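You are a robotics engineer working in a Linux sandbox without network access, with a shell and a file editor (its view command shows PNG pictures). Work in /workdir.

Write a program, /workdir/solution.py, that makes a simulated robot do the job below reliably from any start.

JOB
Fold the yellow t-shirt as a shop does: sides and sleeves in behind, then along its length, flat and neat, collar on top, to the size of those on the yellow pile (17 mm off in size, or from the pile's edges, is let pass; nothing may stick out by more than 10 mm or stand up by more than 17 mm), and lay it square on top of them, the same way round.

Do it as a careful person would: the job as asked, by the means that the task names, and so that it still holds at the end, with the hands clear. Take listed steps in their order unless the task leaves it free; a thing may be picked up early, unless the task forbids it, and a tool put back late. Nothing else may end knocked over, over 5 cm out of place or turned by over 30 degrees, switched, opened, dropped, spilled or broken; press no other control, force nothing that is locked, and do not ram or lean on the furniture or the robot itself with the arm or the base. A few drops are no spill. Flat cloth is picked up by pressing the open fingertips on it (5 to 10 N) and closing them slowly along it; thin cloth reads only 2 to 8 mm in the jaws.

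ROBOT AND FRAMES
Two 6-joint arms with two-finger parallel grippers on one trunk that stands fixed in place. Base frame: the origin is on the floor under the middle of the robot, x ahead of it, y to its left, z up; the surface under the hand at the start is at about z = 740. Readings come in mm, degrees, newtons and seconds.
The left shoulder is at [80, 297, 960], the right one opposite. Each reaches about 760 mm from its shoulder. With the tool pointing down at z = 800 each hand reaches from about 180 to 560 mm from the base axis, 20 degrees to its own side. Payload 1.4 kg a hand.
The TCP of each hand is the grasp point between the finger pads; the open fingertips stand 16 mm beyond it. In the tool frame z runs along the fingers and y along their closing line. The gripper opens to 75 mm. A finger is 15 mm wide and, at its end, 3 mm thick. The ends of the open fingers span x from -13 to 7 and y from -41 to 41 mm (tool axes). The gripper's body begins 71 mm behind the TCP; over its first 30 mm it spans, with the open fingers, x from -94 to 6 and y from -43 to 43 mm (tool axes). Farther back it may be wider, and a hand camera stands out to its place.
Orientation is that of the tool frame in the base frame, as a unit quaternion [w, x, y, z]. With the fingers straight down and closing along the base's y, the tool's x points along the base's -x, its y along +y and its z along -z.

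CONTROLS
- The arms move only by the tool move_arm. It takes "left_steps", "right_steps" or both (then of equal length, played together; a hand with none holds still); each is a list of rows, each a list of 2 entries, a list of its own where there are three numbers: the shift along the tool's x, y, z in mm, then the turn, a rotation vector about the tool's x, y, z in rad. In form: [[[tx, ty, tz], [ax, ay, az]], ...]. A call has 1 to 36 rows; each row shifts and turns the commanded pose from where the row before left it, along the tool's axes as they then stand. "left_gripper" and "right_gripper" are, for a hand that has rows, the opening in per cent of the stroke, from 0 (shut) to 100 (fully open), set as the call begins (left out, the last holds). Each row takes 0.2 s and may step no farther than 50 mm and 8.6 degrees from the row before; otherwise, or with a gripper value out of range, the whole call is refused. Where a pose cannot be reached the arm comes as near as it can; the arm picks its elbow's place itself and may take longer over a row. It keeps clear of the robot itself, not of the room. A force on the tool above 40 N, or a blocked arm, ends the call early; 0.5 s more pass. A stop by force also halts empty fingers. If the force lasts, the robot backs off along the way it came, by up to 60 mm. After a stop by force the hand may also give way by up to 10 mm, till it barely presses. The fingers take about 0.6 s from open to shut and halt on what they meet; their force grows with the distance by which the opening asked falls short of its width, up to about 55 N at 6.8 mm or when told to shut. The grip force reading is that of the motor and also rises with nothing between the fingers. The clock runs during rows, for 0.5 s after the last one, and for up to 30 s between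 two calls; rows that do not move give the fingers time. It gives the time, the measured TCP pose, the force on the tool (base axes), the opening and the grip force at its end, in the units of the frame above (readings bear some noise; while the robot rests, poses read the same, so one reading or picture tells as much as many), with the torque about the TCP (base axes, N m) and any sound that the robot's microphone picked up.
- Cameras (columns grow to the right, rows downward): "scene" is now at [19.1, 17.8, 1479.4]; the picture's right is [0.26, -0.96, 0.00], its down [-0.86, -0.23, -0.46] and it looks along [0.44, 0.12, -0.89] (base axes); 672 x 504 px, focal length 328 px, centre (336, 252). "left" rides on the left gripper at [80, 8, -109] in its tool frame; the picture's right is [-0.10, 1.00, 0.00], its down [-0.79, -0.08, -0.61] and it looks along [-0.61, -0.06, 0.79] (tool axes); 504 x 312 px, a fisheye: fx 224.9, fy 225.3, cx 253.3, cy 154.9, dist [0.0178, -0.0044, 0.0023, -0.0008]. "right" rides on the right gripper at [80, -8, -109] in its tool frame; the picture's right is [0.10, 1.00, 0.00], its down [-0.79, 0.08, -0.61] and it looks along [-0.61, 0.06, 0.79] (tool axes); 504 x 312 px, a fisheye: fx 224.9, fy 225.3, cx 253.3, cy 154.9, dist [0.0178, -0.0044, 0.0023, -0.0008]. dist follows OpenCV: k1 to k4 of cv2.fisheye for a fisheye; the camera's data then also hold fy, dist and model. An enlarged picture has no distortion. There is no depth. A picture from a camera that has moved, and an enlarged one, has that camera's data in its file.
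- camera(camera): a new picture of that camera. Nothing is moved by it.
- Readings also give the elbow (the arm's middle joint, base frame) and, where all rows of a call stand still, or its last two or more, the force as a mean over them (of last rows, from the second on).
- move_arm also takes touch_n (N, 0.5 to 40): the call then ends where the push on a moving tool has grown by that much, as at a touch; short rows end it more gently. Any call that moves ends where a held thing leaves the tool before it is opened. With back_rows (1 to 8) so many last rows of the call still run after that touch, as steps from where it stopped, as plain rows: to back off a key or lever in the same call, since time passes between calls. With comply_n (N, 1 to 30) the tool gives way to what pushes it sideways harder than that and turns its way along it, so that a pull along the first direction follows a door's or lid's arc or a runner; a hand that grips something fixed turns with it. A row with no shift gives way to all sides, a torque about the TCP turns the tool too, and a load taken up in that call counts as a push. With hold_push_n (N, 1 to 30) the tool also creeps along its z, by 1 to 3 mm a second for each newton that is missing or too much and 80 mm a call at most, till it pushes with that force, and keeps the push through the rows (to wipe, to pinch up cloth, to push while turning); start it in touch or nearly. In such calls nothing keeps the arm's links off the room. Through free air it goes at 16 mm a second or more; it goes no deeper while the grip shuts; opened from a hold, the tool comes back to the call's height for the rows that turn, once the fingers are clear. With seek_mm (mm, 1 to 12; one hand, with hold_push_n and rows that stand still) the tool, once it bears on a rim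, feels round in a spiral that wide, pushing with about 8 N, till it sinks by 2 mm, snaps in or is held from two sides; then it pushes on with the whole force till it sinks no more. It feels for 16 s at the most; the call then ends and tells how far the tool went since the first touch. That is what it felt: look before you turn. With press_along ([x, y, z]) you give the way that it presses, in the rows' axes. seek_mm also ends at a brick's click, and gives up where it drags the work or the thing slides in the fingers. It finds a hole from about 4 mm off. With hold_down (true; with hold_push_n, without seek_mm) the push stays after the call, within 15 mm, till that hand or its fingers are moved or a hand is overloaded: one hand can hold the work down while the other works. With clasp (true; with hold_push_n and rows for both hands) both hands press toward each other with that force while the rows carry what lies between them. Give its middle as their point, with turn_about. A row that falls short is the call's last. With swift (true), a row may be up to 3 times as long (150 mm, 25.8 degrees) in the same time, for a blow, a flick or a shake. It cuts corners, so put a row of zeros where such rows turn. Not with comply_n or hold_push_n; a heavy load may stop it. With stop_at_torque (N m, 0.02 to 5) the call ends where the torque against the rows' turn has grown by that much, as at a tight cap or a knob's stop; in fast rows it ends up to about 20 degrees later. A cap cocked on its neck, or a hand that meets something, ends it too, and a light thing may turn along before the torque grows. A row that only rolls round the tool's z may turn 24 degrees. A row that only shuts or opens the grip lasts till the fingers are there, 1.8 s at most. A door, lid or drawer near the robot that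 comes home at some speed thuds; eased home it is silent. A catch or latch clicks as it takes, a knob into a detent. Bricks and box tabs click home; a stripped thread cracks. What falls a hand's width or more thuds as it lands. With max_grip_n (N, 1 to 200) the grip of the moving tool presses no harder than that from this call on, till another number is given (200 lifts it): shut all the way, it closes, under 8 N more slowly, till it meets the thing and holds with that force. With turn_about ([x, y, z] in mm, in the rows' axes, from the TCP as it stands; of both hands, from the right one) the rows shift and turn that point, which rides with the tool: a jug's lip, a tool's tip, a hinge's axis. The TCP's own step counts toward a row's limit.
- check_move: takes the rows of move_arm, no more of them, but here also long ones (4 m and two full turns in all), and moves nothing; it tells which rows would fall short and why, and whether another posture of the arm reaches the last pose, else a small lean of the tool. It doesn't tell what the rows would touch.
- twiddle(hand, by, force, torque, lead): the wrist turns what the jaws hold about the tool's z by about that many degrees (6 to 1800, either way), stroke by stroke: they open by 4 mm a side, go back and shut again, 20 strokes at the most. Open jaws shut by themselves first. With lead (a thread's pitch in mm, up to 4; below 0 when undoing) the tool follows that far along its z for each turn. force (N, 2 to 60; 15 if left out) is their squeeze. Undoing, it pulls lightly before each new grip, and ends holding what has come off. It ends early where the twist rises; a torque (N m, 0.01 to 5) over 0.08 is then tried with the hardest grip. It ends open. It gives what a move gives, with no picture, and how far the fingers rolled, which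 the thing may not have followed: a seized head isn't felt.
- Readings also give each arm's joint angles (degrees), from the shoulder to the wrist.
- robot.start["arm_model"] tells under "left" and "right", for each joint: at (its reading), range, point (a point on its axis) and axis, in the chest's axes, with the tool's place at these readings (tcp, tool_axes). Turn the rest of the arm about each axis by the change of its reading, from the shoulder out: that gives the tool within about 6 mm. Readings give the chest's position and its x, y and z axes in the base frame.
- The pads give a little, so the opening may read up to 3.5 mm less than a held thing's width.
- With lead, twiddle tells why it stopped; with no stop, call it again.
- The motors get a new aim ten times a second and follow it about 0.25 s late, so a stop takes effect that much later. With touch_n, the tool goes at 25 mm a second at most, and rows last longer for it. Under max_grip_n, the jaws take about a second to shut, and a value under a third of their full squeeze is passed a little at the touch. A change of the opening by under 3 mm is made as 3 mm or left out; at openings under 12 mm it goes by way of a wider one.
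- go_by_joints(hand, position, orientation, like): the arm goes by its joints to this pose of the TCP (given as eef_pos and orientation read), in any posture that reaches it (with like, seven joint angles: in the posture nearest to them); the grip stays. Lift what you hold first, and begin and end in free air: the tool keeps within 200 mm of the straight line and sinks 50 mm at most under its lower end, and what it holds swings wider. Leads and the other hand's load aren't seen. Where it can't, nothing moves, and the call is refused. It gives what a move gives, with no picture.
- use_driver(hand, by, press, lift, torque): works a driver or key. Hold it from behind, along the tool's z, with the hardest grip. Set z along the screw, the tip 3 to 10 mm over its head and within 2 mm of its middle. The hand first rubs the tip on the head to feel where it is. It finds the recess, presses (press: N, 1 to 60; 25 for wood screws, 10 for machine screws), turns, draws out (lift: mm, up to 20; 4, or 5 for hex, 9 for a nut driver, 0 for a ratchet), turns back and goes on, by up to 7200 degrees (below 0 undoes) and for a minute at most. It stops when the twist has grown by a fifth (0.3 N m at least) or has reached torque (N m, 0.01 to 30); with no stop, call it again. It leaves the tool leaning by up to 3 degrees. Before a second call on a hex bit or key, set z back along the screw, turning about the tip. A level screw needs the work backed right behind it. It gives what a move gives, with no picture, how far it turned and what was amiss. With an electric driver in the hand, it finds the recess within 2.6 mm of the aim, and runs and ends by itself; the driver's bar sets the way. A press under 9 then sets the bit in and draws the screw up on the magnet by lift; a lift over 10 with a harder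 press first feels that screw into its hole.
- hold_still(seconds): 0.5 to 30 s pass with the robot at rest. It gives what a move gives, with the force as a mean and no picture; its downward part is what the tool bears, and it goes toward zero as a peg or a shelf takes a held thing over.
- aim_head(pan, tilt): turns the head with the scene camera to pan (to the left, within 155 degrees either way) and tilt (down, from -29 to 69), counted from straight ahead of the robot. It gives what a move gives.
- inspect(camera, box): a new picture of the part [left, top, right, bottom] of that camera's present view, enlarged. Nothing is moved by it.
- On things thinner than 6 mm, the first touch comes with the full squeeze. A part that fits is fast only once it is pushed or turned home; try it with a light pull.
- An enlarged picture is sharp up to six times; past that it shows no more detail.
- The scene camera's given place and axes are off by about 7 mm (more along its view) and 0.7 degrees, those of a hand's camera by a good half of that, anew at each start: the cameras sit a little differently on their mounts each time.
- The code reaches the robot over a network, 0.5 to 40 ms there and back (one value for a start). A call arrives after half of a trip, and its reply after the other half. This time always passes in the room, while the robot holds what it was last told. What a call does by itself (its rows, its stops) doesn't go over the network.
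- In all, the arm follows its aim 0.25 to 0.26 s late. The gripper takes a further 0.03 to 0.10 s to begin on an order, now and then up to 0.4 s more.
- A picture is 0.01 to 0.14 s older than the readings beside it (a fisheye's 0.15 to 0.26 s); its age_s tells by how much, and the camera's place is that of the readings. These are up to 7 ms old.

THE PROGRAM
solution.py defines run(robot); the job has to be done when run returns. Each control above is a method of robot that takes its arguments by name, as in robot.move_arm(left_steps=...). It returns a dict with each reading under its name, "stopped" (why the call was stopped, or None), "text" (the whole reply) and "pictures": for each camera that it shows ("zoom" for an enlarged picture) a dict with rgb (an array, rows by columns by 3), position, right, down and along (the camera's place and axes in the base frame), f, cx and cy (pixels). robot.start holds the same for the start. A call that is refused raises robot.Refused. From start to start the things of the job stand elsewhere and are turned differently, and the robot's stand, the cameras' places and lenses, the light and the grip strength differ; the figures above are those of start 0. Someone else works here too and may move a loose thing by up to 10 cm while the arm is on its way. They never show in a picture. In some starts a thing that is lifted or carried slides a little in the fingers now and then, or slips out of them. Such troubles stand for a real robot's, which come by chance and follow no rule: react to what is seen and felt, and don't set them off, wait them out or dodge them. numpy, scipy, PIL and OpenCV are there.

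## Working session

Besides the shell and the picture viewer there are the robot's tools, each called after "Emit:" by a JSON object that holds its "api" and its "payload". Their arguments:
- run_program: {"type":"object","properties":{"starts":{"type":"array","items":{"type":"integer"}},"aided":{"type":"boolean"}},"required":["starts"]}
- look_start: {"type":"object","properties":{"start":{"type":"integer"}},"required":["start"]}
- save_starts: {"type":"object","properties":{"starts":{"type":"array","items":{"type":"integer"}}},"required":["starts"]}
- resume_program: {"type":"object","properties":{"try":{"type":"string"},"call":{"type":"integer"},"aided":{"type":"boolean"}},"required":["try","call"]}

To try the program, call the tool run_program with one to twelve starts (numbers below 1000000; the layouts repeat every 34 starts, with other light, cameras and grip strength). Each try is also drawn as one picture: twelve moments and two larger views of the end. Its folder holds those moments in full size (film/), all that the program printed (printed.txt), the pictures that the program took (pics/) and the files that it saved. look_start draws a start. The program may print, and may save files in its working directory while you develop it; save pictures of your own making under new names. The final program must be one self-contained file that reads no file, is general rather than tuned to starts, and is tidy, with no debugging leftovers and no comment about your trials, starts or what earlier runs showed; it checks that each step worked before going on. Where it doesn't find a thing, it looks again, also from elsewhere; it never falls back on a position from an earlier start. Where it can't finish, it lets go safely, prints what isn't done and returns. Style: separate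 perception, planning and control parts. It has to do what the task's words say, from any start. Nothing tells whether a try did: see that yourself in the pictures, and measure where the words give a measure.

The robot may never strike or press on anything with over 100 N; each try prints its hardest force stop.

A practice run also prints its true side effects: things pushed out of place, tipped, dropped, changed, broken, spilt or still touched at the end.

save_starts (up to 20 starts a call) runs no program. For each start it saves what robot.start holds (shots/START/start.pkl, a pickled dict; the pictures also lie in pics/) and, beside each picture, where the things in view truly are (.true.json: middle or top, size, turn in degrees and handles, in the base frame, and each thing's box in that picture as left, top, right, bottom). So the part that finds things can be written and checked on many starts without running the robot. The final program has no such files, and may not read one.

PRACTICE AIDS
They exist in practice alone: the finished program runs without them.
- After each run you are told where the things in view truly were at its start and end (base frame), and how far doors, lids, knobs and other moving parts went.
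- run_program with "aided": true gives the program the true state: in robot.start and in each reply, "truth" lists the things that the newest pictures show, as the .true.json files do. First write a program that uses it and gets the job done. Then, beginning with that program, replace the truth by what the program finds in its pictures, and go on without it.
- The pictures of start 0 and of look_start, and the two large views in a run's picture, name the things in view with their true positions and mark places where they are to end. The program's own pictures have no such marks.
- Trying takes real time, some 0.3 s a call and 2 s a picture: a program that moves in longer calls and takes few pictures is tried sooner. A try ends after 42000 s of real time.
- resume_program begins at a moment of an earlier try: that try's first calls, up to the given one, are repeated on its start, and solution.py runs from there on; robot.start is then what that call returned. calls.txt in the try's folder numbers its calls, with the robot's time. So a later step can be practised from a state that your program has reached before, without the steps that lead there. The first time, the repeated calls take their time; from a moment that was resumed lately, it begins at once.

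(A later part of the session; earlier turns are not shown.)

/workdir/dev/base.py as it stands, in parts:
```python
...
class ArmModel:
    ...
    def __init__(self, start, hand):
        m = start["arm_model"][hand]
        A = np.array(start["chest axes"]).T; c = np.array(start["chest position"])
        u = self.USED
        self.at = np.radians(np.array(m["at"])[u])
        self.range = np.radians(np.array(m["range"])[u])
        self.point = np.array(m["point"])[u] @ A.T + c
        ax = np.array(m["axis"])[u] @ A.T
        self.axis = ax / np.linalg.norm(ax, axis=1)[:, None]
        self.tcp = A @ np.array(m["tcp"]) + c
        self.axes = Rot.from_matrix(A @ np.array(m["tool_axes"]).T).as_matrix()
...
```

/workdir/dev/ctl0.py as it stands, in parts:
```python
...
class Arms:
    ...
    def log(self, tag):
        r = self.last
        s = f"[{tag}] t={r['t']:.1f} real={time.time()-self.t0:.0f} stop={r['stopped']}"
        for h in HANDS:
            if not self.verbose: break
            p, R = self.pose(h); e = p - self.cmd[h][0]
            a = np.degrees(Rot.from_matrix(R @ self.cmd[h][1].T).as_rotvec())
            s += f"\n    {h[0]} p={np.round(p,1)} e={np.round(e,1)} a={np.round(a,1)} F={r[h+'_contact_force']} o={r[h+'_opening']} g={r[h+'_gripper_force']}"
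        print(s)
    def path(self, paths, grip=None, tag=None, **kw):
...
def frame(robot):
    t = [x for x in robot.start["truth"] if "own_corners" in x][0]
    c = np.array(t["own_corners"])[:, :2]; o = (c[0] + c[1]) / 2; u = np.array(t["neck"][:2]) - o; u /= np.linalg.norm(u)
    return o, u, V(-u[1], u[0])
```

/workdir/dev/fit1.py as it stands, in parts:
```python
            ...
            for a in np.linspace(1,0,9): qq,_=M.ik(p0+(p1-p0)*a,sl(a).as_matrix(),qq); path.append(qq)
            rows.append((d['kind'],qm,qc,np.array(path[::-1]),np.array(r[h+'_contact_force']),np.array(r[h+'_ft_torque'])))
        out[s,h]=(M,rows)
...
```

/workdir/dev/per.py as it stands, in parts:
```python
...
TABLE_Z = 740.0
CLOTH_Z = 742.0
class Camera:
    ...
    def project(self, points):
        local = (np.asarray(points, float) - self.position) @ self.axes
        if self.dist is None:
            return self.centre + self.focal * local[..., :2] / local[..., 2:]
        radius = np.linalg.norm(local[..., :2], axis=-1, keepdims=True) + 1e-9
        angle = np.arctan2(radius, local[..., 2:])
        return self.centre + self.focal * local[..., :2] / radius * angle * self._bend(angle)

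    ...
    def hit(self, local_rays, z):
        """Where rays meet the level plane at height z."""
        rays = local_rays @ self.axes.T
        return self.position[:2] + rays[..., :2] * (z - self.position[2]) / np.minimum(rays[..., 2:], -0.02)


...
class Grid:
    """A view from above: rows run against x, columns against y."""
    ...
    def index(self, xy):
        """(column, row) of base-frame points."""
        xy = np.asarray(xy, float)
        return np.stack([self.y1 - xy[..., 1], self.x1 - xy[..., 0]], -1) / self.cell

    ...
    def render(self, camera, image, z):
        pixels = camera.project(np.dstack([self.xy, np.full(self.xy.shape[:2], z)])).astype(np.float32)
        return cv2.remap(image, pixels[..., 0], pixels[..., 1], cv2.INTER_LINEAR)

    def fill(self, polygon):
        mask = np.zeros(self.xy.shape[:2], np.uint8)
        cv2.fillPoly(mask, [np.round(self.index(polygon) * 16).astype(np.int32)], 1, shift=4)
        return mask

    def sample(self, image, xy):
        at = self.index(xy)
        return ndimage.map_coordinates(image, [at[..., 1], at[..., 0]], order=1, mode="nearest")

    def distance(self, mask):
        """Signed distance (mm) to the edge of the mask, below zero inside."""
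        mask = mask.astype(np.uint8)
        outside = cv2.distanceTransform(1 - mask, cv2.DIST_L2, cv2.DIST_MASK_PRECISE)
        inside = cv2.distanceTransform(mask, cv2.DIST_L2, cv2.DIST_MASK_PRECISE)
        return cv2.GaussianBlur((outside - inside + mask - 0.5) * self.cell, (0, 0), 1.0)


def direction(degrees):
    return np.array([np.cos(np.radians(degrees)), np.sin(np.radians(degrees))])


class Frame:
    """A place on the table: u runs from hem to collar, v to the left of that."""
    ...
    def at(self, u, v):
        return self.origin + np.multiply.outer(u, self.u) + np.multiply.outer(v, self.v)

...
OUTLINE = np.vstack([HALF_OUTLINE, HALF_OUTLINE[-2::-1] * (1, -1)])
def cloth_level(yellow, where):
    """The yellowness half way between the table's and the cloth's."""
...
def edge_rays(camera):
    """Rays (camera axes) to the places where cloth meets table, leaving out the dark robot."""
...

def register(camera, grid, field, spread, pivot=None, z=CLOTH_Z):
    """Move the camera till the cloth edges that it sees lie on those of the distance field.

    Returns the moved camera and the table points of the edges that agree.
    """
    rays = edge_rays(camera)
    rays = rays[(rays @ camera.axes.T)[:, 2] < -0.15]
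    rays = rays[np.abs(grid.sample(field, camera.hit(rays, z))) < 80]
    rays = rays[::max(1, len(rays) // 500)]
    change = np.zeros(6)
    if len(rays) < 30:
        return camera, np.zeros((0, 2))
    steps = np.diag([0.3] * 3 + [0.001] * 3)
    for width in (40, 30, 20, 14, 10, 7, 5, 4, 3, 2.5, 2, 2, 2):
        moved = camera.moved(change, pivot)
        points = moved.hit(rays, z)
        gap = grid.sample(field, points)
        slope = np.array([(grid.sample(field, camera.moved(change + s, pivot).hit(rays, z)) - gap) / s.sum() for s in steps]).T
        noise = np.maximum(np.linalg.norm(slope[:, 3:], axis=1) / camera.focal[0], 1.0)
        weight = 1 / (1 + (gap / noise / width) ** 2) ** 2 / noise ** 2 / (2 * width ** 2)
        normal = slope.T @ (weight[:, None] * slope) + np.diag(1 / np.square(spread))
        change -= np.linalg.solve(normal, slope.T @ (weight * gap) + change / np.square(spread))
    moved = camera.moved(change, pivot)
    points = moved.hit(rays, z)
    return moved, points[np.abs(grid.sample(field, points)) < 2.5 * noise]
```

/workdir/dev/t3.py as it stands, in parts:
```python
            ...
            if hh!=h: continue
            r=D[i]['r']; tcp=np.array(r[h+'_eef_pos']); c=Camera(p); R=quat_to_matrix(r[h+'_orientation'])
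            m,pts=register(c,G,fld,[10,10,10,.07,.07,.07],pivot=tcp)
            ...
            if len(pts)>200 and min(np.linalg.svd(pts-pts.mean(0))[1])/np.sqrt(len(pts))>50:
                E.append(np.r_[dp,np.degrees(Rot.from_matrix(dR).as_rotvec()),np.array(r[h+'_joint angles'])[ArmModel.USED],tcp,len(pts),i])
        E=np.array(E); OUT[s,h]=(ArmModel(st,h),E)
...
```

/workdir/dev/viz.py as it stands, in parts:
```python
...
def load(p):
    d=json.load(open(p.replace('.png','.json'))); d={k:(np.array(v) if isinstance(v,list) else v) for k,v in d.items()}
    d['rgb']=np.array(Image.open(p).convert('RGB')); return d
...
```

```bash
cd /workdir/dev; python3 - <<'EOF'
s=open('per.py').read()
a=s.index('def register(')
s=s[:a]+'''def register(camera, grid, field, prior, pivot=None, z=CLOTH_Z):
    """Move the camera till the cloth edges that it sees lie on those of the distance field.

    Returns the move, its covariance, and the share and number of edge points that then agree.
    """
    rays = edge_rays(camera)
    rays = rays[(rays @ camera.axes.T)[:, 2] < -0.15]
    rays = rays[np.abs(grid.sample(field, camera.hit(rays, z))) < 80]
    rays = rays[::max(1, len(rays) // 500)]
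    change = np.zeros(6)
    if len(rays) < 30:
        return change, prior, 0.0, 0
    steps = np.diag([0.3] * 3 + [0.001] * 3)
    belief = np.linalg.inv(prior)
    for width in (40, 30, 20, 14, 10, 7, 5, 4, 3, 2.5, 2, 2, 2):
        gap = grid.sample(field, camera.moved(change, pivot).hit(rays, z))
        slope = np.array([(grid.sample(field, camera.moved(change + s, pivot).hit(rays, z)) - gap) / s.sum()
                          for s in steps]).T
        noise = np.maximum(np.linalg.norm(slope[:, 3:], axis=1) / camera.focal[0], 1.0)
        weight = 1 / (1 + (gap / noise / width) ** 2) ** 2 / noise ** 2 / (4 * width ** 2)
        normal = slope.T @ (weight[:, None] * slope) + belief
        change -= np.linalg.solve(normal, slope.T @ (weight * gap) + belief @ change)
    agree = np.abs(gap) < 2.5 * noise
    return change, np.linalg.inv(normal), float(agree.mean()), int(agree.sum())


def fingertip_pixel(camera, expected):
    """The point of the dark finger near the expected pixel, or None where it doesn't stand out."""
    column, row = np.round(expected).astype(int)
    left, top = column - 24, row - 24
    window = cv2.GaussianBlur(camera.rgb.max(2).astype(np.float32), (0, 0), 0.7)[top:top + 60, left:left + 49]
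    finger, ground = np.percentile(window[-15:], 10), np.percentile(window[:8], 10)
    if ground < 1.7 * finger + 10:
        return None
    labels, count = ndimage.label(window < (finger + ground) / 2)
    if not labels[-1].any():
        return None
    rows, columns = np.nonzero(labels == np.bincount(labels[-1])[1:].argmax() + 1)
    point = rows <= rows.min() + 2
    if rows.min() < 3 or point.sum() > 24:
        return None
    return np.array([columns[point].mean() + left, rows.min() + top])


class View:
    """What the scene camera shows of the table, seen from above."""

    def __init__(self, cameras, z=CLOTH_Z):
        self.grid, self.cameras = Grid(), cameras
        self.cloth = self.mask(z)

    def image(self, make, z):
        """One top view from all pictures; later, closer ones lie over earlier ones."""
        merged = None
        for camera in self.cameras:
            layer = self.grid.render(camera, make(camera.rgb), z)
            seen = self.grid.render(camera, np.ones(camera.rgb.shape[:2], np.float32), z) > 0.999
            if merged is None:
                merged = layer
            merged[seen] = layer[seen]
        return merged

    def mask(self, z):
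        """Yellow cloth, as if all of it lay at height z."""
        yellow = self.image(yellowness, z)
        colour = cv2.GaussianBlur(self.image(lambda rgb: rgb.astype(np.float32), z), (0, 0), 2)
        lit = colour.max(2) > 45
        mask = (yellow > cloth_level(yellow, lit)) & lit & (colour[..., 1] > 0.56 * colour[..., 0])
        return ndimage.binary_fill_holes(ndimage.binary_opening(mask, iterations=2))

    def blob(self, near, z=None):
        """The patch of cloth that covers most of the given polygon, or None."""
        labels, _ = ndimage.label(self.cloth if z is None else self.mask(z))
        counts = np.bincount(labels[self.grid.fill(near) > 0], minlength=2)[1:]
        return labels == counts.argmax() + 1 if counts.max() > 500 else None

    def contour(self, mask):
        contours, _ = cv2.findContours(mask.astype(np.uint8), cv2.RETR_EXTERNAL, cv2.CHAIN_APPROX_NONE)
        return self.grid.point(max(contours, key=len)[:, 0])


def find_flat_shirt(view):
    """The frame of the spread-out shirt and the share of its outline that is seen, by template search."""
    grid, step = view.grid, 4
    coarse = cv2.resize(view.cloth.astype(np.float32), None, fx=1 / step, fy=1 / step, interpolation=cv2.INTER_AREA)
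    size = 60
    coarse = cv2.copyMakeBorder(coarse, size, size, size, size, cv2.BORDER_CONSTANT) - 0.5
    best = (-np.inf,)
    for angle in range(-180, 180, 4):
        shape = Frame((0, 0), angle).at(OUTLINE[:, 0] - 220, OUTLINE[:, 1])
        body = np.zeros((2 * size + 1, 2 * size + 1), np.uint8)
        cv2.fillPoly(body, [np.round(size - shape[:, ::-1] / (grid.cell * step)).astype(np.int32)], 1)
        rim = cv2.dilate(body, np.ones((7, 7), np.uint8)) - body
        _, score, _, place = cv2.minMaxLoc(cv2.matchTemplate(coarse, body - rim.astype(np.float32), cv2.TM_CCORR))
        best = max(best, (score, angle, place))
    _, angle, place = best
    middle = grid.point((np.array(place) + 0.5) * step)
    return fit_outline(view, Frame(middle - 220 * direction(angle), angle), OUTLINE)


def fit_outline(view, frame, outline, mask=None):
    """Shift and turn the frame till the outline lies on the cloth's edge; also gives the share that does."""
    field = view.grid.distance(view.cloth if mask is None else mask)
    points = np.vstack([np.linspace(a, b, max(1, int(np.linalg.norm(b - a) / 5)), endpoint=False)
                        for a, b in zip(outline, np.roll(outline, -1, 0))])

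    def gaps(x):
        return view.grid.sample(field, Frame(x[:2], x[2]).at(*points.T))

    x = np.r_[frame.origin, frame.angle]
    for width in (12, 4):
        x = least_squares(gaps, x, loss="cauchy", f_scale=width, x_scale=[1, 1, 0.2], diff_step=None).x
    return Frame(x[:2], x[2]), float((np.abs(gaps(x)) < 8).mean())
'''
open('per.py','w').write(s)
EOF
cat > kin.py <<'EOF'

# ---------------------------------------------------------------- kinematics

HANDS = ("left", "right")
UP = np.array([0.0, 0.0, 1.0])
TIP = np.array([-2.0, 0.0, 16.0])          # middle of the fingers' ends, tool axes
TIP_HALF_WIDTH = 8.0
PLATE = np.array([[-120.0, -415.0, 820.0], [163.0, 415.0, 882.0]])      # the slab that carries the arms
JOINT_LIMITS = np.radians([[-130, 130], [-60, 105], [34, 152], [-80, 80], [12, 168], [-110, 110]])
# Balls (x, y, z, radius; tool axes) round the camera, the gripper's body and the wrist.
HAND_BALLS = np.array([[80, 0, -109, 27], [40, 0, -115, 12], [-88, 37, -80, 10], [-88, -37, -80, 10],
                       [0, 37, -80, 10], [0, -37, -80, 10], [-44, 0, -140, 45], [-44, 0, -205, 52]], float)


def turn_matrix(axis, angle):
    return cv2.Rodrigues(np.asarray(axis, float) * angle)[0]


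def quaternion_matrix(q):
    return Rot.from_quat([q[1], q[2], q[3], q[0]]).as_matrix()


def cross(a, b):
    return a[..., [1, 2, 0]] * b[..., [2, 0, 1]] - a[..., [2, 0, 1]] * b[..., [1, 2, 0]]


@dataclass
class Goal:
    """Where the fingertips are to be, and how the hand should stand (degrees).

    The jaws close across the heading. Lean points the fingers along the heading, tilt points them to its left.
    Slack 0 holds tilt and heading fast, slack 1 lets them yield to the reach; the lean always yields.
    """
    tip: np.ndarray
    heading: float
    lean: float = 0.0
    tilt: float = 0.0
    slack: float = 0.0
    floor: float = TABLE_Z

    def toward(self, other, share):
        return Goal(*(a + (b - a) * share for a, b in zip(astuple(self), astuple(other))))

    def but(self, shift=(0, 0, 0), **changes):
        return replace(self, tip=self.tip + np.asarray(shift, float), **changes)


class Chain:
    """One arm's joints and links."""

    JOINTS = [0, 1, 3, 4, 5, 6]

    def __init__(self, start, hand):
        model = start["arm_model"][hand]
        chest_axes, chest = np.array(start["chest axes"]), np.array(start["chest position"])
        self.zero = np.radians(np.array(model["at"])[self.JOINTS])
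        self.points = np.array(model["point"])[self.JOINTS] @ chest_axes + chest
        axes = np.array(model["axis"])[self.JOINTS] @ chest_axes
        self.axes = axes / np.linalg.norm(axes, axis=1, keepdims=True)
        self.tcp = np.array(start[hand + "_eef_pos"], float)
        self.tool = quaternion_matrix(start[hand + "_orientation"])
        self.shift = np.zeros(3)
        self.side = 1 if hand == "left" else -1

    def forward(self, q, shift=0.0):
        """TCP, tool axes, and a point on and the axis of each joint."""
        turn, place, points, axes = np.eye(3), np.zeros(3) + shift, [], []
        for axis, point, angle in zip(self.axes, self.points, q - self.zero):
            points.append(turn @ point + place)
            axes.append(turn @ axis)
            turn = turn @ turn_matrix(axis, angle)
            place = points[-1] - turn @ point
        return turn @ self.tcp + place, turn @ self.tool, np.array(points), np.array(axes)

    def tip(self, q):
        tcp, tool, _, _ = self.forward(q, self.shift)
        return tcp + tool @ TIP - UP * TIP_HALF_WIDTH * abs(tool[2, 0])

    def goal(self, q, near_heading):
        """The goal that this posture fulfils."""
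        tool = self.forward(q)[1]
        heading = np.degrees(np.arctan2(-tool[0, 1], tool[1, 1]))
        heading = near_heading + (heading - near_heading + 180) % 360 - 180
        return Goal(self.tip(q), heading, np.degrees(np.arctan2(tool[2, 0], tool[2, 2]) % (2 * np.pi)) - 180 if False else
                    np.degrees(np.arctan2(-tool[2, 0], -tool[2, 2])), np.degrees(np.arcsin(tool[2, 1])))

    def balls(self, q):
        """Centres and radii of balls that hold the whole arm."""
        tcp, tool, points, _ = self.forward(q, self.shift)
        links = [np.linspace(points[1], points[2], 6), np.linspace(points[2], points[3], 6)[1:]]
        fingers = tcp + np.array([[0, 0, 0], [-15, 0, -40], [-44, 0, -85]]) @ tool.T
        return (np.vstack(links + [tcp + HAND_BALLS[:, :3] @ tool.T, fingers]),
                np.r_[[45] * 5, 55, 60, 55, 45, 45, 45, HAND_BALLS[:, 3], 18, 32, 45])

    def _errors(self, q, goal):
        """Weighted misses of the goal, of the joint limits and of the clearances, and their slopes."""
        tcp, tool, points, axes = self.forward(q, self.shift)
        ahead, left = np.r_[direction(goal.heading), 0], np.r_[direction(goal.heading + 90), 0]
        end = tcp + tool @ TIP
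        misses = [(end - UP * TIP_HALF_WIDTH * abs(tool[2, 0]) - goal.tip) / 0.3]
        slopes = [cross(axes, end - points).T / 0.3]
        tilt, lean = np.radians(goal.tilt), np.radians(goal.lean)
        upright = UP * np.cos(tilt) - left * np.sin(tilt)
        beside = ahead * np.cos(lean) + upright * np.sin(lean)
        for axis, normal, give in ((tool[:, 1], upright, 0.7 + 14 * goal.slack), (tool[:, 1], ahead, 3 + 12 * goal.slack),
                                   (tool[:, 2], beside, 15)):
            misses.append([axis @ normal / np.radians(give)])
            slopes.append([cross(axes, axis) @ normal / np.radians(give)])
        beyond = q - np.clip(q, *JOINT_LIMITS.T)
        misses.append(beyond / 0.005)
        slopes.append(np.diag(beyond != 0) / 0.005)
        centres = tcp + HAND_BALLS[:, :3] @ tool.T
        off_plate = centres - np.clip(centres, *PLATE)
        off_plate[~off_plate.any(1)] = (1e-3, 0, 0)
        span = np.linalg.norm(off_plate, axis=1)
        for centre, radius, offset, gap in zip(centres, HAND_BALLS[:, 3], off_plate, span):
            for room, way in ((centre[2] - goal.floor - radius - 10, UP), (gap - radius - 14, offset / gap)):
                if room < 0:
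                    misses.append([room])
                    slopes.append([cross(axes, centre - points) @ way])
        return np.concatenate(misses), np.vstack(slopes)

    def guess(self, goal):
        """A rough posture for the goal."""
        base = self.points[0]
        bearing = np.degrees(np.arctan2(goal.tip[1] - base[1], goal.tip[0] - base[0]))
        roll = (goal.heading - bearing + 180) % 360 - 180
        return np.radians([bearing * np.sign(self.axes[0, 2]), 35, 95, 40, 90, np.clip(roll, -105, 105) * self.side])

    def solve(self, goal, q=None):
        """The posture that best meets the goal, and how badly it does so (under about 10 is good)."""
        q = self.guess(goal) if q is None else q
        misses, slopes = self._errors(q, goal)
        damping = 30.0
        for _ in range(60):
            step = -np.linalg.solve(slopes.T @ slopes + damping * np.eye(6), slopes.T @ misses)
            step *= min(1.0, 0.15 / (np.abs(step).max() + 1e-12))
            q = q + step
            misses, slopes = self._errors(q, goal)
            if np.abs(step).max() < 3e-4:
                break
            damping *= 1.12
        return q, float(misses @ misses)
EOF
python3 - <<'EOF'
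s=open('kin.py').read()
s=s.replace('''np.degrees(np.arctan2(tool[2, 0], tool[2, 2]) % (2 * np.pi)) - 180 if False else
                    np.degrees(np.arctan2(-tool[2, 0], -tool[2, 2])), np.degrees(np.arcsin(tool[2, 1])))''','''np.degrees(np.arctan2(-tool[2, 0], -tool[2, 2])),
                    np.degrees(np.arcsin(tool[2, 1])))''')
open('kin.py','w').write(s)
EOF
cat > head.py <<'EOF'
import copy
from dataclasses import astuple, dataclass, replace

import cv2
import numpy as np
from scipy import ndimage
from scipy.optimize import least_squares
from scipy.spatial.transform import Rotation as Rot
EOF
cat > ctl.py <<'EOF'

# ---------------------------------------------------------------- control

FRICTION = np.radians([0.33, 1.0, 1.15, 1.85, 1.2, 1.5])     # how far each joint trails its command
FINGER_POINT = np.array([5.5, 2.5, 16.0])                     # the finger's point as the hand camera sees it, jaws shut
ROW_MM, ROW_RAD = 48.0, np.radians(8.3)
STROKE = 75.0


class Arm:
    """One arm: what it was told, what it reads, and what the pictures say about its true place."""

    def __init__(self, start, hand):
        self.hand, self.chain = hand, Chain(start, hand)
        # joint offsets (6), base shift (2), camera shift (3) and turn (3) on its mount
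        self.errors = np.zeros(14)
        self.doubt = np.diag(np.r_[np.radians([0.9, 1.5, 1.5, 2.2, 1.6, 2.3]), 6, 6, 4, 4, 5, [0.006] * 3] ** 2)
        self.seen_at = None
        self.read(start)
        self.command, self.lead, self.goal = self.pose, np.zeros(6), None

    def read(self, reply):
        self.joints = np.radians(np.array(reply[self.hand + "_joint angles"])[Chain.JOINTS])
        self.pose = np.array(reply[self.hand + "_eef_pos"]), quaternion_matrix(reply[self.hand + "_orientation"])
        self.force = np.array(reply[self.hand + "_contact_force"])
        self.opening = reply[self.hand + "_opening"]

    @property
    def q(self):
        """The joints as they truly stand."""
        return self.joints + self.errors[:6]

    @property
    def tip(self):
        return self.chain.tip(self.q)

    def friction(self, q):
        """The friction grows at the shoulder with the reach."""
        reach = np.linalg.norm((self.chain.tip(q) - self.chain.points[0])[:2])
        return FRICTION * np.r_[1, 1 + 0.0027 * max(reach - 200, 0), 1 + 0.0004 * max(reach - 200, 0), 1, 1, 1]

    def commands(self, postures):
        """Poses to command so that the joints, for all their friction, pass through these true postures."""
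        now, lead, poses, leads = self.q, self.lead, [], []
        for q in postures:
            way, band = q - now, self.friction(q)
            moves = np.abs(way) > np.radians(0.13)
            keeps = (lead * way > 0) & (np.abs(lead) > 0.6 * band) & (np.abs(lead) < 1.6 * band) & (len(postures) <= 4)
            lead = np.where(moves & ~keeps, np.sign(way) * band, lead)
            now = np.where(moves, q, now)
            leads.append((now - self.errors[:6] + lead, lead))
            poses.append(self.chain.forward(leads[-1][0])[:2])
        return poses, leads

    def _camera_at(self, camera, errors):
        """The hand camera's true pose if the arm had these errors."""
        read_tcp, read_tool, _, _ = self.chain.forward(self.joints)
        tcp, tool, _, _ = self.chain.forward(self.joints + errors[:6], np.r_[errors[6:8], 0])
        true = copy.copy(camera)
        true.position = tcp + tool @ (read_tool.T @ (camera.position - read_tcp) + errors[8:11])
        true.axes = tool @ Rot.from_rotvec(errors[11:]).as_matrix() @ read_tool.T @ camera.axes
        return true

    def true_camera(self, camera):
        return self._camera_at(camera, self.errors)

    def _slopes(self, measure):
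        steps = np.diag(np.sqrt(np.diag(self.doubt)) * 0.01)
        here = measure(self.errors)
        return here, np.array([(measure(self.errors + s) - here) / s.sum() for s in steps]).T

    def _accept(self, errors, doubt):
        self.errors, self.doubt = errors, (doubt + doubt.T) / 2
        self.chain.shift = np.r_[errors[6:8], 0]

    def learn_fingers(self, camera):
        """Where the camera sits on its mount, from where it sees the empty fingers' points."""
        for side in (-1, 1):
            point = (FINGER_POINT + (0, self.opening / 2, 0)) * (1, side, 1)

            def pixel(errors):
                tcp, tool, _, _ = self.chain.forward(self.joints + errors[:6], np.r_[errors[6:8], 0])
                return self._camera_at(camera, errors).project(tcp + tool @ point)

            expected, slopes = self._slopes(pixel)
            seen = fingertip_pixel(camera, expected)
            spread = slopes @ self.doubt @ slopes.T + 1.5 ** 2 * np.eye(2)
            if seen is not None and (seen - expected) @ np.linalg.solve(spread, seen - expected) < 14:
                gain = self.doubt @ slopes.T @ np.linalg.inv(spread)
                self._accept(self.errors + gain @ (seen - expected), self.doubt - gain @ slopes @ self.doubt)

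    def learn_place(self, camera, grid, field, z=CLOTH_Z):
        """Where the arm truly is, from cloth edges that the scene camera has mapped. False if they don't match."""
        if self.seen_at is not None:
            moved = min(np.abs(self.joints - self.seen_at).max() / 0.4, 1.0)
            self.doubt[:6, :6] += np.eye(6) * np.radians(0.08 + 0.25 * moved) ** 2
        self.seen_at = self.joints
        pivot, true = self.tip, self.true_camera(camera)

        def move(errors):
            other = self._camera_at(camera, errors)
            turn = other.axes @ true.axes.T
            return np.r_[other.position - pivot - turn @ (true.position - pivot), Rot.from_matrix(turn).as_rotvec()]

        _, slopes = self._slopes(move)
        prior = slopes @ self.doubt @ slopes.T
        change, posterior, share, count = register(true, grid, field, prior, pivot, z)
        surprise = change @ np.linalg.solve(prior, change)
        note(f"  {self.hand} sees: change {change[:3].round(1)} {np.degrees(change[3:]).round(1)} share {share:.2f} n {count} surprise {surprise:.0f}")
        if share < 0.45 or count < 80 or surprise > 70:
            return False
        gain = self.doubt @ slopes.T @ np.linalg.inv(prior)
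        self._accept(self.errors + gain @ change, self.doubt - gain @ (prior - posterior) @ gain.T)
        return True


class Motion:
    """Moves both arms together along planned postures."""

    def __init__(self, robot):
        self.robot = robot
        self.arms = {hand: Arm(robot.start, hand) for hand in HANDS}
        self.stopped = None

    def _read(self, reply):
        for arm in self.arms.values():
            arm.read(reply)
        self.reply = reply

    def follow(self, postures, opening=None, rest=0):
        """Play lists of true postures, one a row; opening is in mm. Gives the reason if it was stopped."""
        count = max(len(way) for way in postures.values()) + rest
        plans = {hand: self.arms[hand].commands(list(way) + [way[-1]] * (count - len(way))) for hand, way in postures.items()}
        rows, last = [], {hand: self.arms[hand].command for hand in plans}
        for i in range(count):
            steps = {hand: (poses[i][0] - last[hand][0], Rot.from_matrix(last[hand][1].T @ poses[i][1]).as_rotvec())
                     for hand, (poses, _) in plans.items()}
            parts = int(max(max(np.linalg.norm(s) / ROW_MM, np.linalg.norm(t) / ROW_RAD) for s, t in steps.values())) + 1
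            for _ in range(parts):
                row = {}
                for hand, (shift, turn) in steps.items():
                    place, tool = last[hand]
                    last[hand] = place + shift / parts, tool @ Rot.from_rotvec(turn / parts).as_matrix()
                    row[hand] = [(tool.T @ shift / parts).tolist(), (turn / parts).tolist()], last[hand], plans[hand][1][i]
                rows.append(row)
        self.stopped = None
        for first in range(0, len(rows), 36):
            chunk, call = rows[first:first + 36], {}
            for hand in plans:
                call[hand + "_steps"] = [row[hand][0] for row in chunk]
                if opening is not None:
                    call[hand + "_gripper"] = 100 * (opening[hand] if isinstance(opening, dict) else opening) / STROKE
            reply = self.robot.move_arm(**call)
            self._read(reply)
            self.stopped = reply["stopped"]
            for hand in plans:
                arm = self.arms[hand]
                _, arm.command, (told, lead) = chunk[-1][hand]
                arm.lead = told - arm.joints
                short = [key for key in reply if key.startswith(hand + " hand out of reach")]
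                if self.stopped:
                    arm.command, arm.lead = arm.pose, np.zeros(6)
                elif short:
                    note(f"  SHORT {hand} {reply[short[0]]}")
                    arm.command, arm.lead = arm.chain.forward(arm.joints + lead)[:2], lead
            if self.stopped:
                note(f"  STOP {self.stopped}")
                break
        return self.stopped

    def glide(self, routes, step=25.0, opening=None, rest=0):
        """Move the fingertips through lists of goals (of equal length), in straight lines of `step` mm a row."""
        postures = {hand: [] for hand in routes}
        for leg in zip(*routes.values()):
            ends = dict(zip(routes, leg))
            starts = {hand: self.arms[hand].goal for hand in routes}
            length = max(max(np.linalg.norm(ends[h].tip - starts[h].tip) / step,
                             np.abs(np.subtract(astuple(ends[h])[1:4], astuple(starts[h])[1:4])).max() / 6) for h in routes)
            count = max(1, int(np.ceil(length - 0.05)))
            for hand in routes:
                arm = self.arms[hand]
                for i in range(1, count + 1):
                    q, miss = arm.chain.solve(starts[hand].toward(ends[hand], i / count), (postures[hand] or [arm.q])[-1])
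                    postures[hand].append(q)
                if miss > 15: note(f"  hard goal {hand} {miss:.0f} {np.degrees(q).round()}")
                arm.goal = ends[hand]
        return self.follow(postures, opening, rest)

    def swing(self, targets, opening=None, clear=830.0, rest=0):
        """Go by the joints to goals or postures, with the empty fingertips kept high on the way."""
        ends = {hand: self.arms[hand].chain.solve(t)[0] if isinstance(t, Goal) else t for hand, t in targets.items()}
        count = 2
        for hand, end in ends.items():
            arm = self.arms[hand]
            poses = [arm.chain.forward(q)[:2] for q in np.linspace(arm.q, end, 9)]
            count = max(count, *(8 * max(np.linalg.norm(b[0] - a[0]) / 40, Rot.from_matrix(a[1].T @ b[1]).magnitude() / 0.125)
                                 for a, b in zip(poses, poses[1:])))
        count, postures = int(np.ceil(count)), {}
        for hand, end in ends.items():
            arm, way = self.arms[hand], []
            heights = arm.tip[2], arm.chain.tip(end)[2]
            for i, q in enumerate(np.linspace(arm.q, end, count + 1)[1:-1], 1):
                goal = arm.chain.goal(q, 0.0)
                height = min(clear, heights[0] + 25 * i, heights[1] + 25 * (count - i))
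                way.append(arm.chain.solve(goal.but(UP * max(height - goal.tip[2], 0), slack=0.3), q)[0])
            postures[hand] = way + [end]
            arm.goal = targets[hand] if isinstance(targets[hand], Goal) else arm.chain.goal(end, 0.0)
        return self.follow(postures, opening, rest)

    def grip(self, hands, opening):
        """Set the jaws and leave the arms as they are."""
        call = {}
        for hand in hands:
            call[hand + "_steps"], call[hand + "_gripper"] = [[[0, 0, 0], [0, 0, 0]]], 100 * opening / STROKE
        reply = self.robot.move_arm(**call)
        self._read(reply)
        self.stopped = reply["stopped"]
        if self.stopped:
            note(f"  STOP {self.stopped}")
            for hand in hands:
                self.arms[hand].command, self.arms[hand].lead = self.arms[hand].pose, np.zeros(6)
        return self.stopped
EOF
cat > dbg.py <<'EOF'

import os, time, pickle
_T0 = time.time()
START = int(os.getcwd().split("start")[-1].split("_")[0]) if "start" in os.path.basename(os.getcwd()) else 0
def note(text):
    with open("log.txt", "a") as f: f.write(text + "\n")
def state(m, tag, hands=("left", "right")):
    s = f"[{tag}] t={m.reply['t']:.1f} real={time.time()-_T0:.0f}"
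    for h in hands:
        a = m.arms[h]; g = a.chain.goal(a.q, a.goal.heading)
        s += f"\n    {h[0]} tip={a.tip.round(1)} e={(a.tip-a.goal.tip).round(1)} h/l/t={g.heading:.0f}/{g.lean:.0f}/{g.tilt:.0f} F={a.force} o={a.opening}"
    note(s)
def keep(name, view, frames=()):
    im = view.image(lambda rgb: rgb.copy(), 745)
    for poly in frames: cv2.polylines(im, [np.round(view.grid.index(poly)).astype(np.int32)], True, (0, 0, 255))
    cv2.imwrite(f"top_{name}.png", im[..., ::-1])
EOF
cat > t5.py <<'EOF'
exec(''.join(open(f).read() for f in ('head.py','per.py','kin.py')))
import pickle,time
np.set_printoptions(precision=1,suppress=True,linewidth=170)
d=pickle.load(open('../shots/0/start.pkl','rb'))
for h in HANDS:
    c=Chain(d,h); print(c.axes[0],c.axes[5])
    for g in (Goal(np.array([400,200*c.side,742.]),60),Goal(np.array([400,200*c.side,742.]),-60,10,10),Goal(np.array([620,100*c.side,742.]),0),Goal(np.array([210,-90*c.side,742.]),0),Goal(np.array([600,-60*c.side,920.]),0,slack=1)):
        t=time.time();q,m=c.solve(g); r=c.goal(q,g.heading); print(np.degrees(c.guess(g)),np.degrees(q),round(m,1),r.tip-g.tip,np.round([r.heading,r.lean,r.tilt]),round(time.time()-t,3))
EOF
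python3 t5.py
```

```text
[ 0.  0. -1.] [-0.  0.  1.]
[16.4 35.  95.  40.  90.  76.4] [ 10.   37.6 108.8  33.6  90.1  70. ] 0.0 [0. 0. 0.] [60. -0.  0.] 0.002
[ 16.4  35.   95.   40.   90.  -43.6] [ 23.2  33.6 116.2  20.2  95.1 -37.7] 0.1 [ 0. -0. -0.] [-60.   5.  10.] 0.008
[19.6 35.  95.  40.  90.  19.6] [ 21.6  68.6  50.2  33.2 100.4  18.9] 3.6 [-0.  0.  0.] [-0. 30. -0.] 0.01
[68.9 35.  95.  40.  90.  68.9] [54.5 70.5 55.5 72.6 66.  50.6] 3.7 [0. 0. 0.] [  0. -30.  -0.] 0.004
[33.7 35.  95.  40.  90.  33.7] [32.6 55.  44.7 33.5 91.7 25.3] 7.8 [-0.  0. -0.] [-14.  44. -17.] 0.01
[0. 0. 1.] [ 0. -0. -1.]
[ 16.4  35.   95.   40.   90.  -43.6] [ 20.8  41.1 102.3  37.   90.3 -39.1] 0.0 [0. 0. 0.] [60. -1.  0.] 0.004
[16.4 35.  95.  40.  90.  76.4] [ 12.1  29.1 124.1  14.9  94.3  72.4] 0.0 [ 0. -0. -0.] [-60.   8.  10.] 0.007
[19.7 35.  95.  40.  90.  19.7] [ 21.5  68.6  50.2  33.2 100.4  18.8] 3.6 [-0. -0.  0.] [ 0. 30.  0.] 0.009
[69. 35. 95. 40. 90. 69.] [54.5 70.4 55.6 72.5 65.9 50.6] 3.7 [ 0. -0.  0.] [ -0. -30.   0.] 0.004
[33.7 35.  95.  40.  90.  33.7] [32.6 55.  44.7 33.6 91.7 25.3] 7.8 [-0. -0. -0.] [14. 44. 17.] 0.009
```

```bash
cd /workdir; ls dev runs; wc -l dev/*.py
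```

```text
dev:
base.py
ctl.py
ctl0.py
dbg.py
fit1.py
fit2.py
fit3.py
fit4.py
head.py
kin.py
p2.py
p3.py
p4.py
per.py
probe1.py
reach.py
t1.py
t2.py
t3.py
t4.py
t5.py
viz.py

runs:
002_start1
004_start0
005_start0
006_start25
006_start26
006_start33
007_start0
007_start1
007_start2
007_start3
007_start4
007_start6
007_start7
007_start8
   49 dev/base.py
  222 dev/ctl.py
   78 dev/ctl0.py
   16 dev/dbg.py
   25 dev/fit1.py
   26 dev/fit2.py
   22 dev/fit3.py
   14 dev/fit4.py
    8 dev/head.py
  143 dev/kin.py
   21 dev/p2.py
   22 dev/p3.py
   23 dev/p4.py
  269 dev/per.py
   20 dev/probe1.py
   17 dev/reach.py
   19 dev/t1.py
   21 dev/t2.py
   19 dev/t3.py
   22 dev/t4.py
    8 dev/t5.py
   54 dev/viz.py
 1118 total
```

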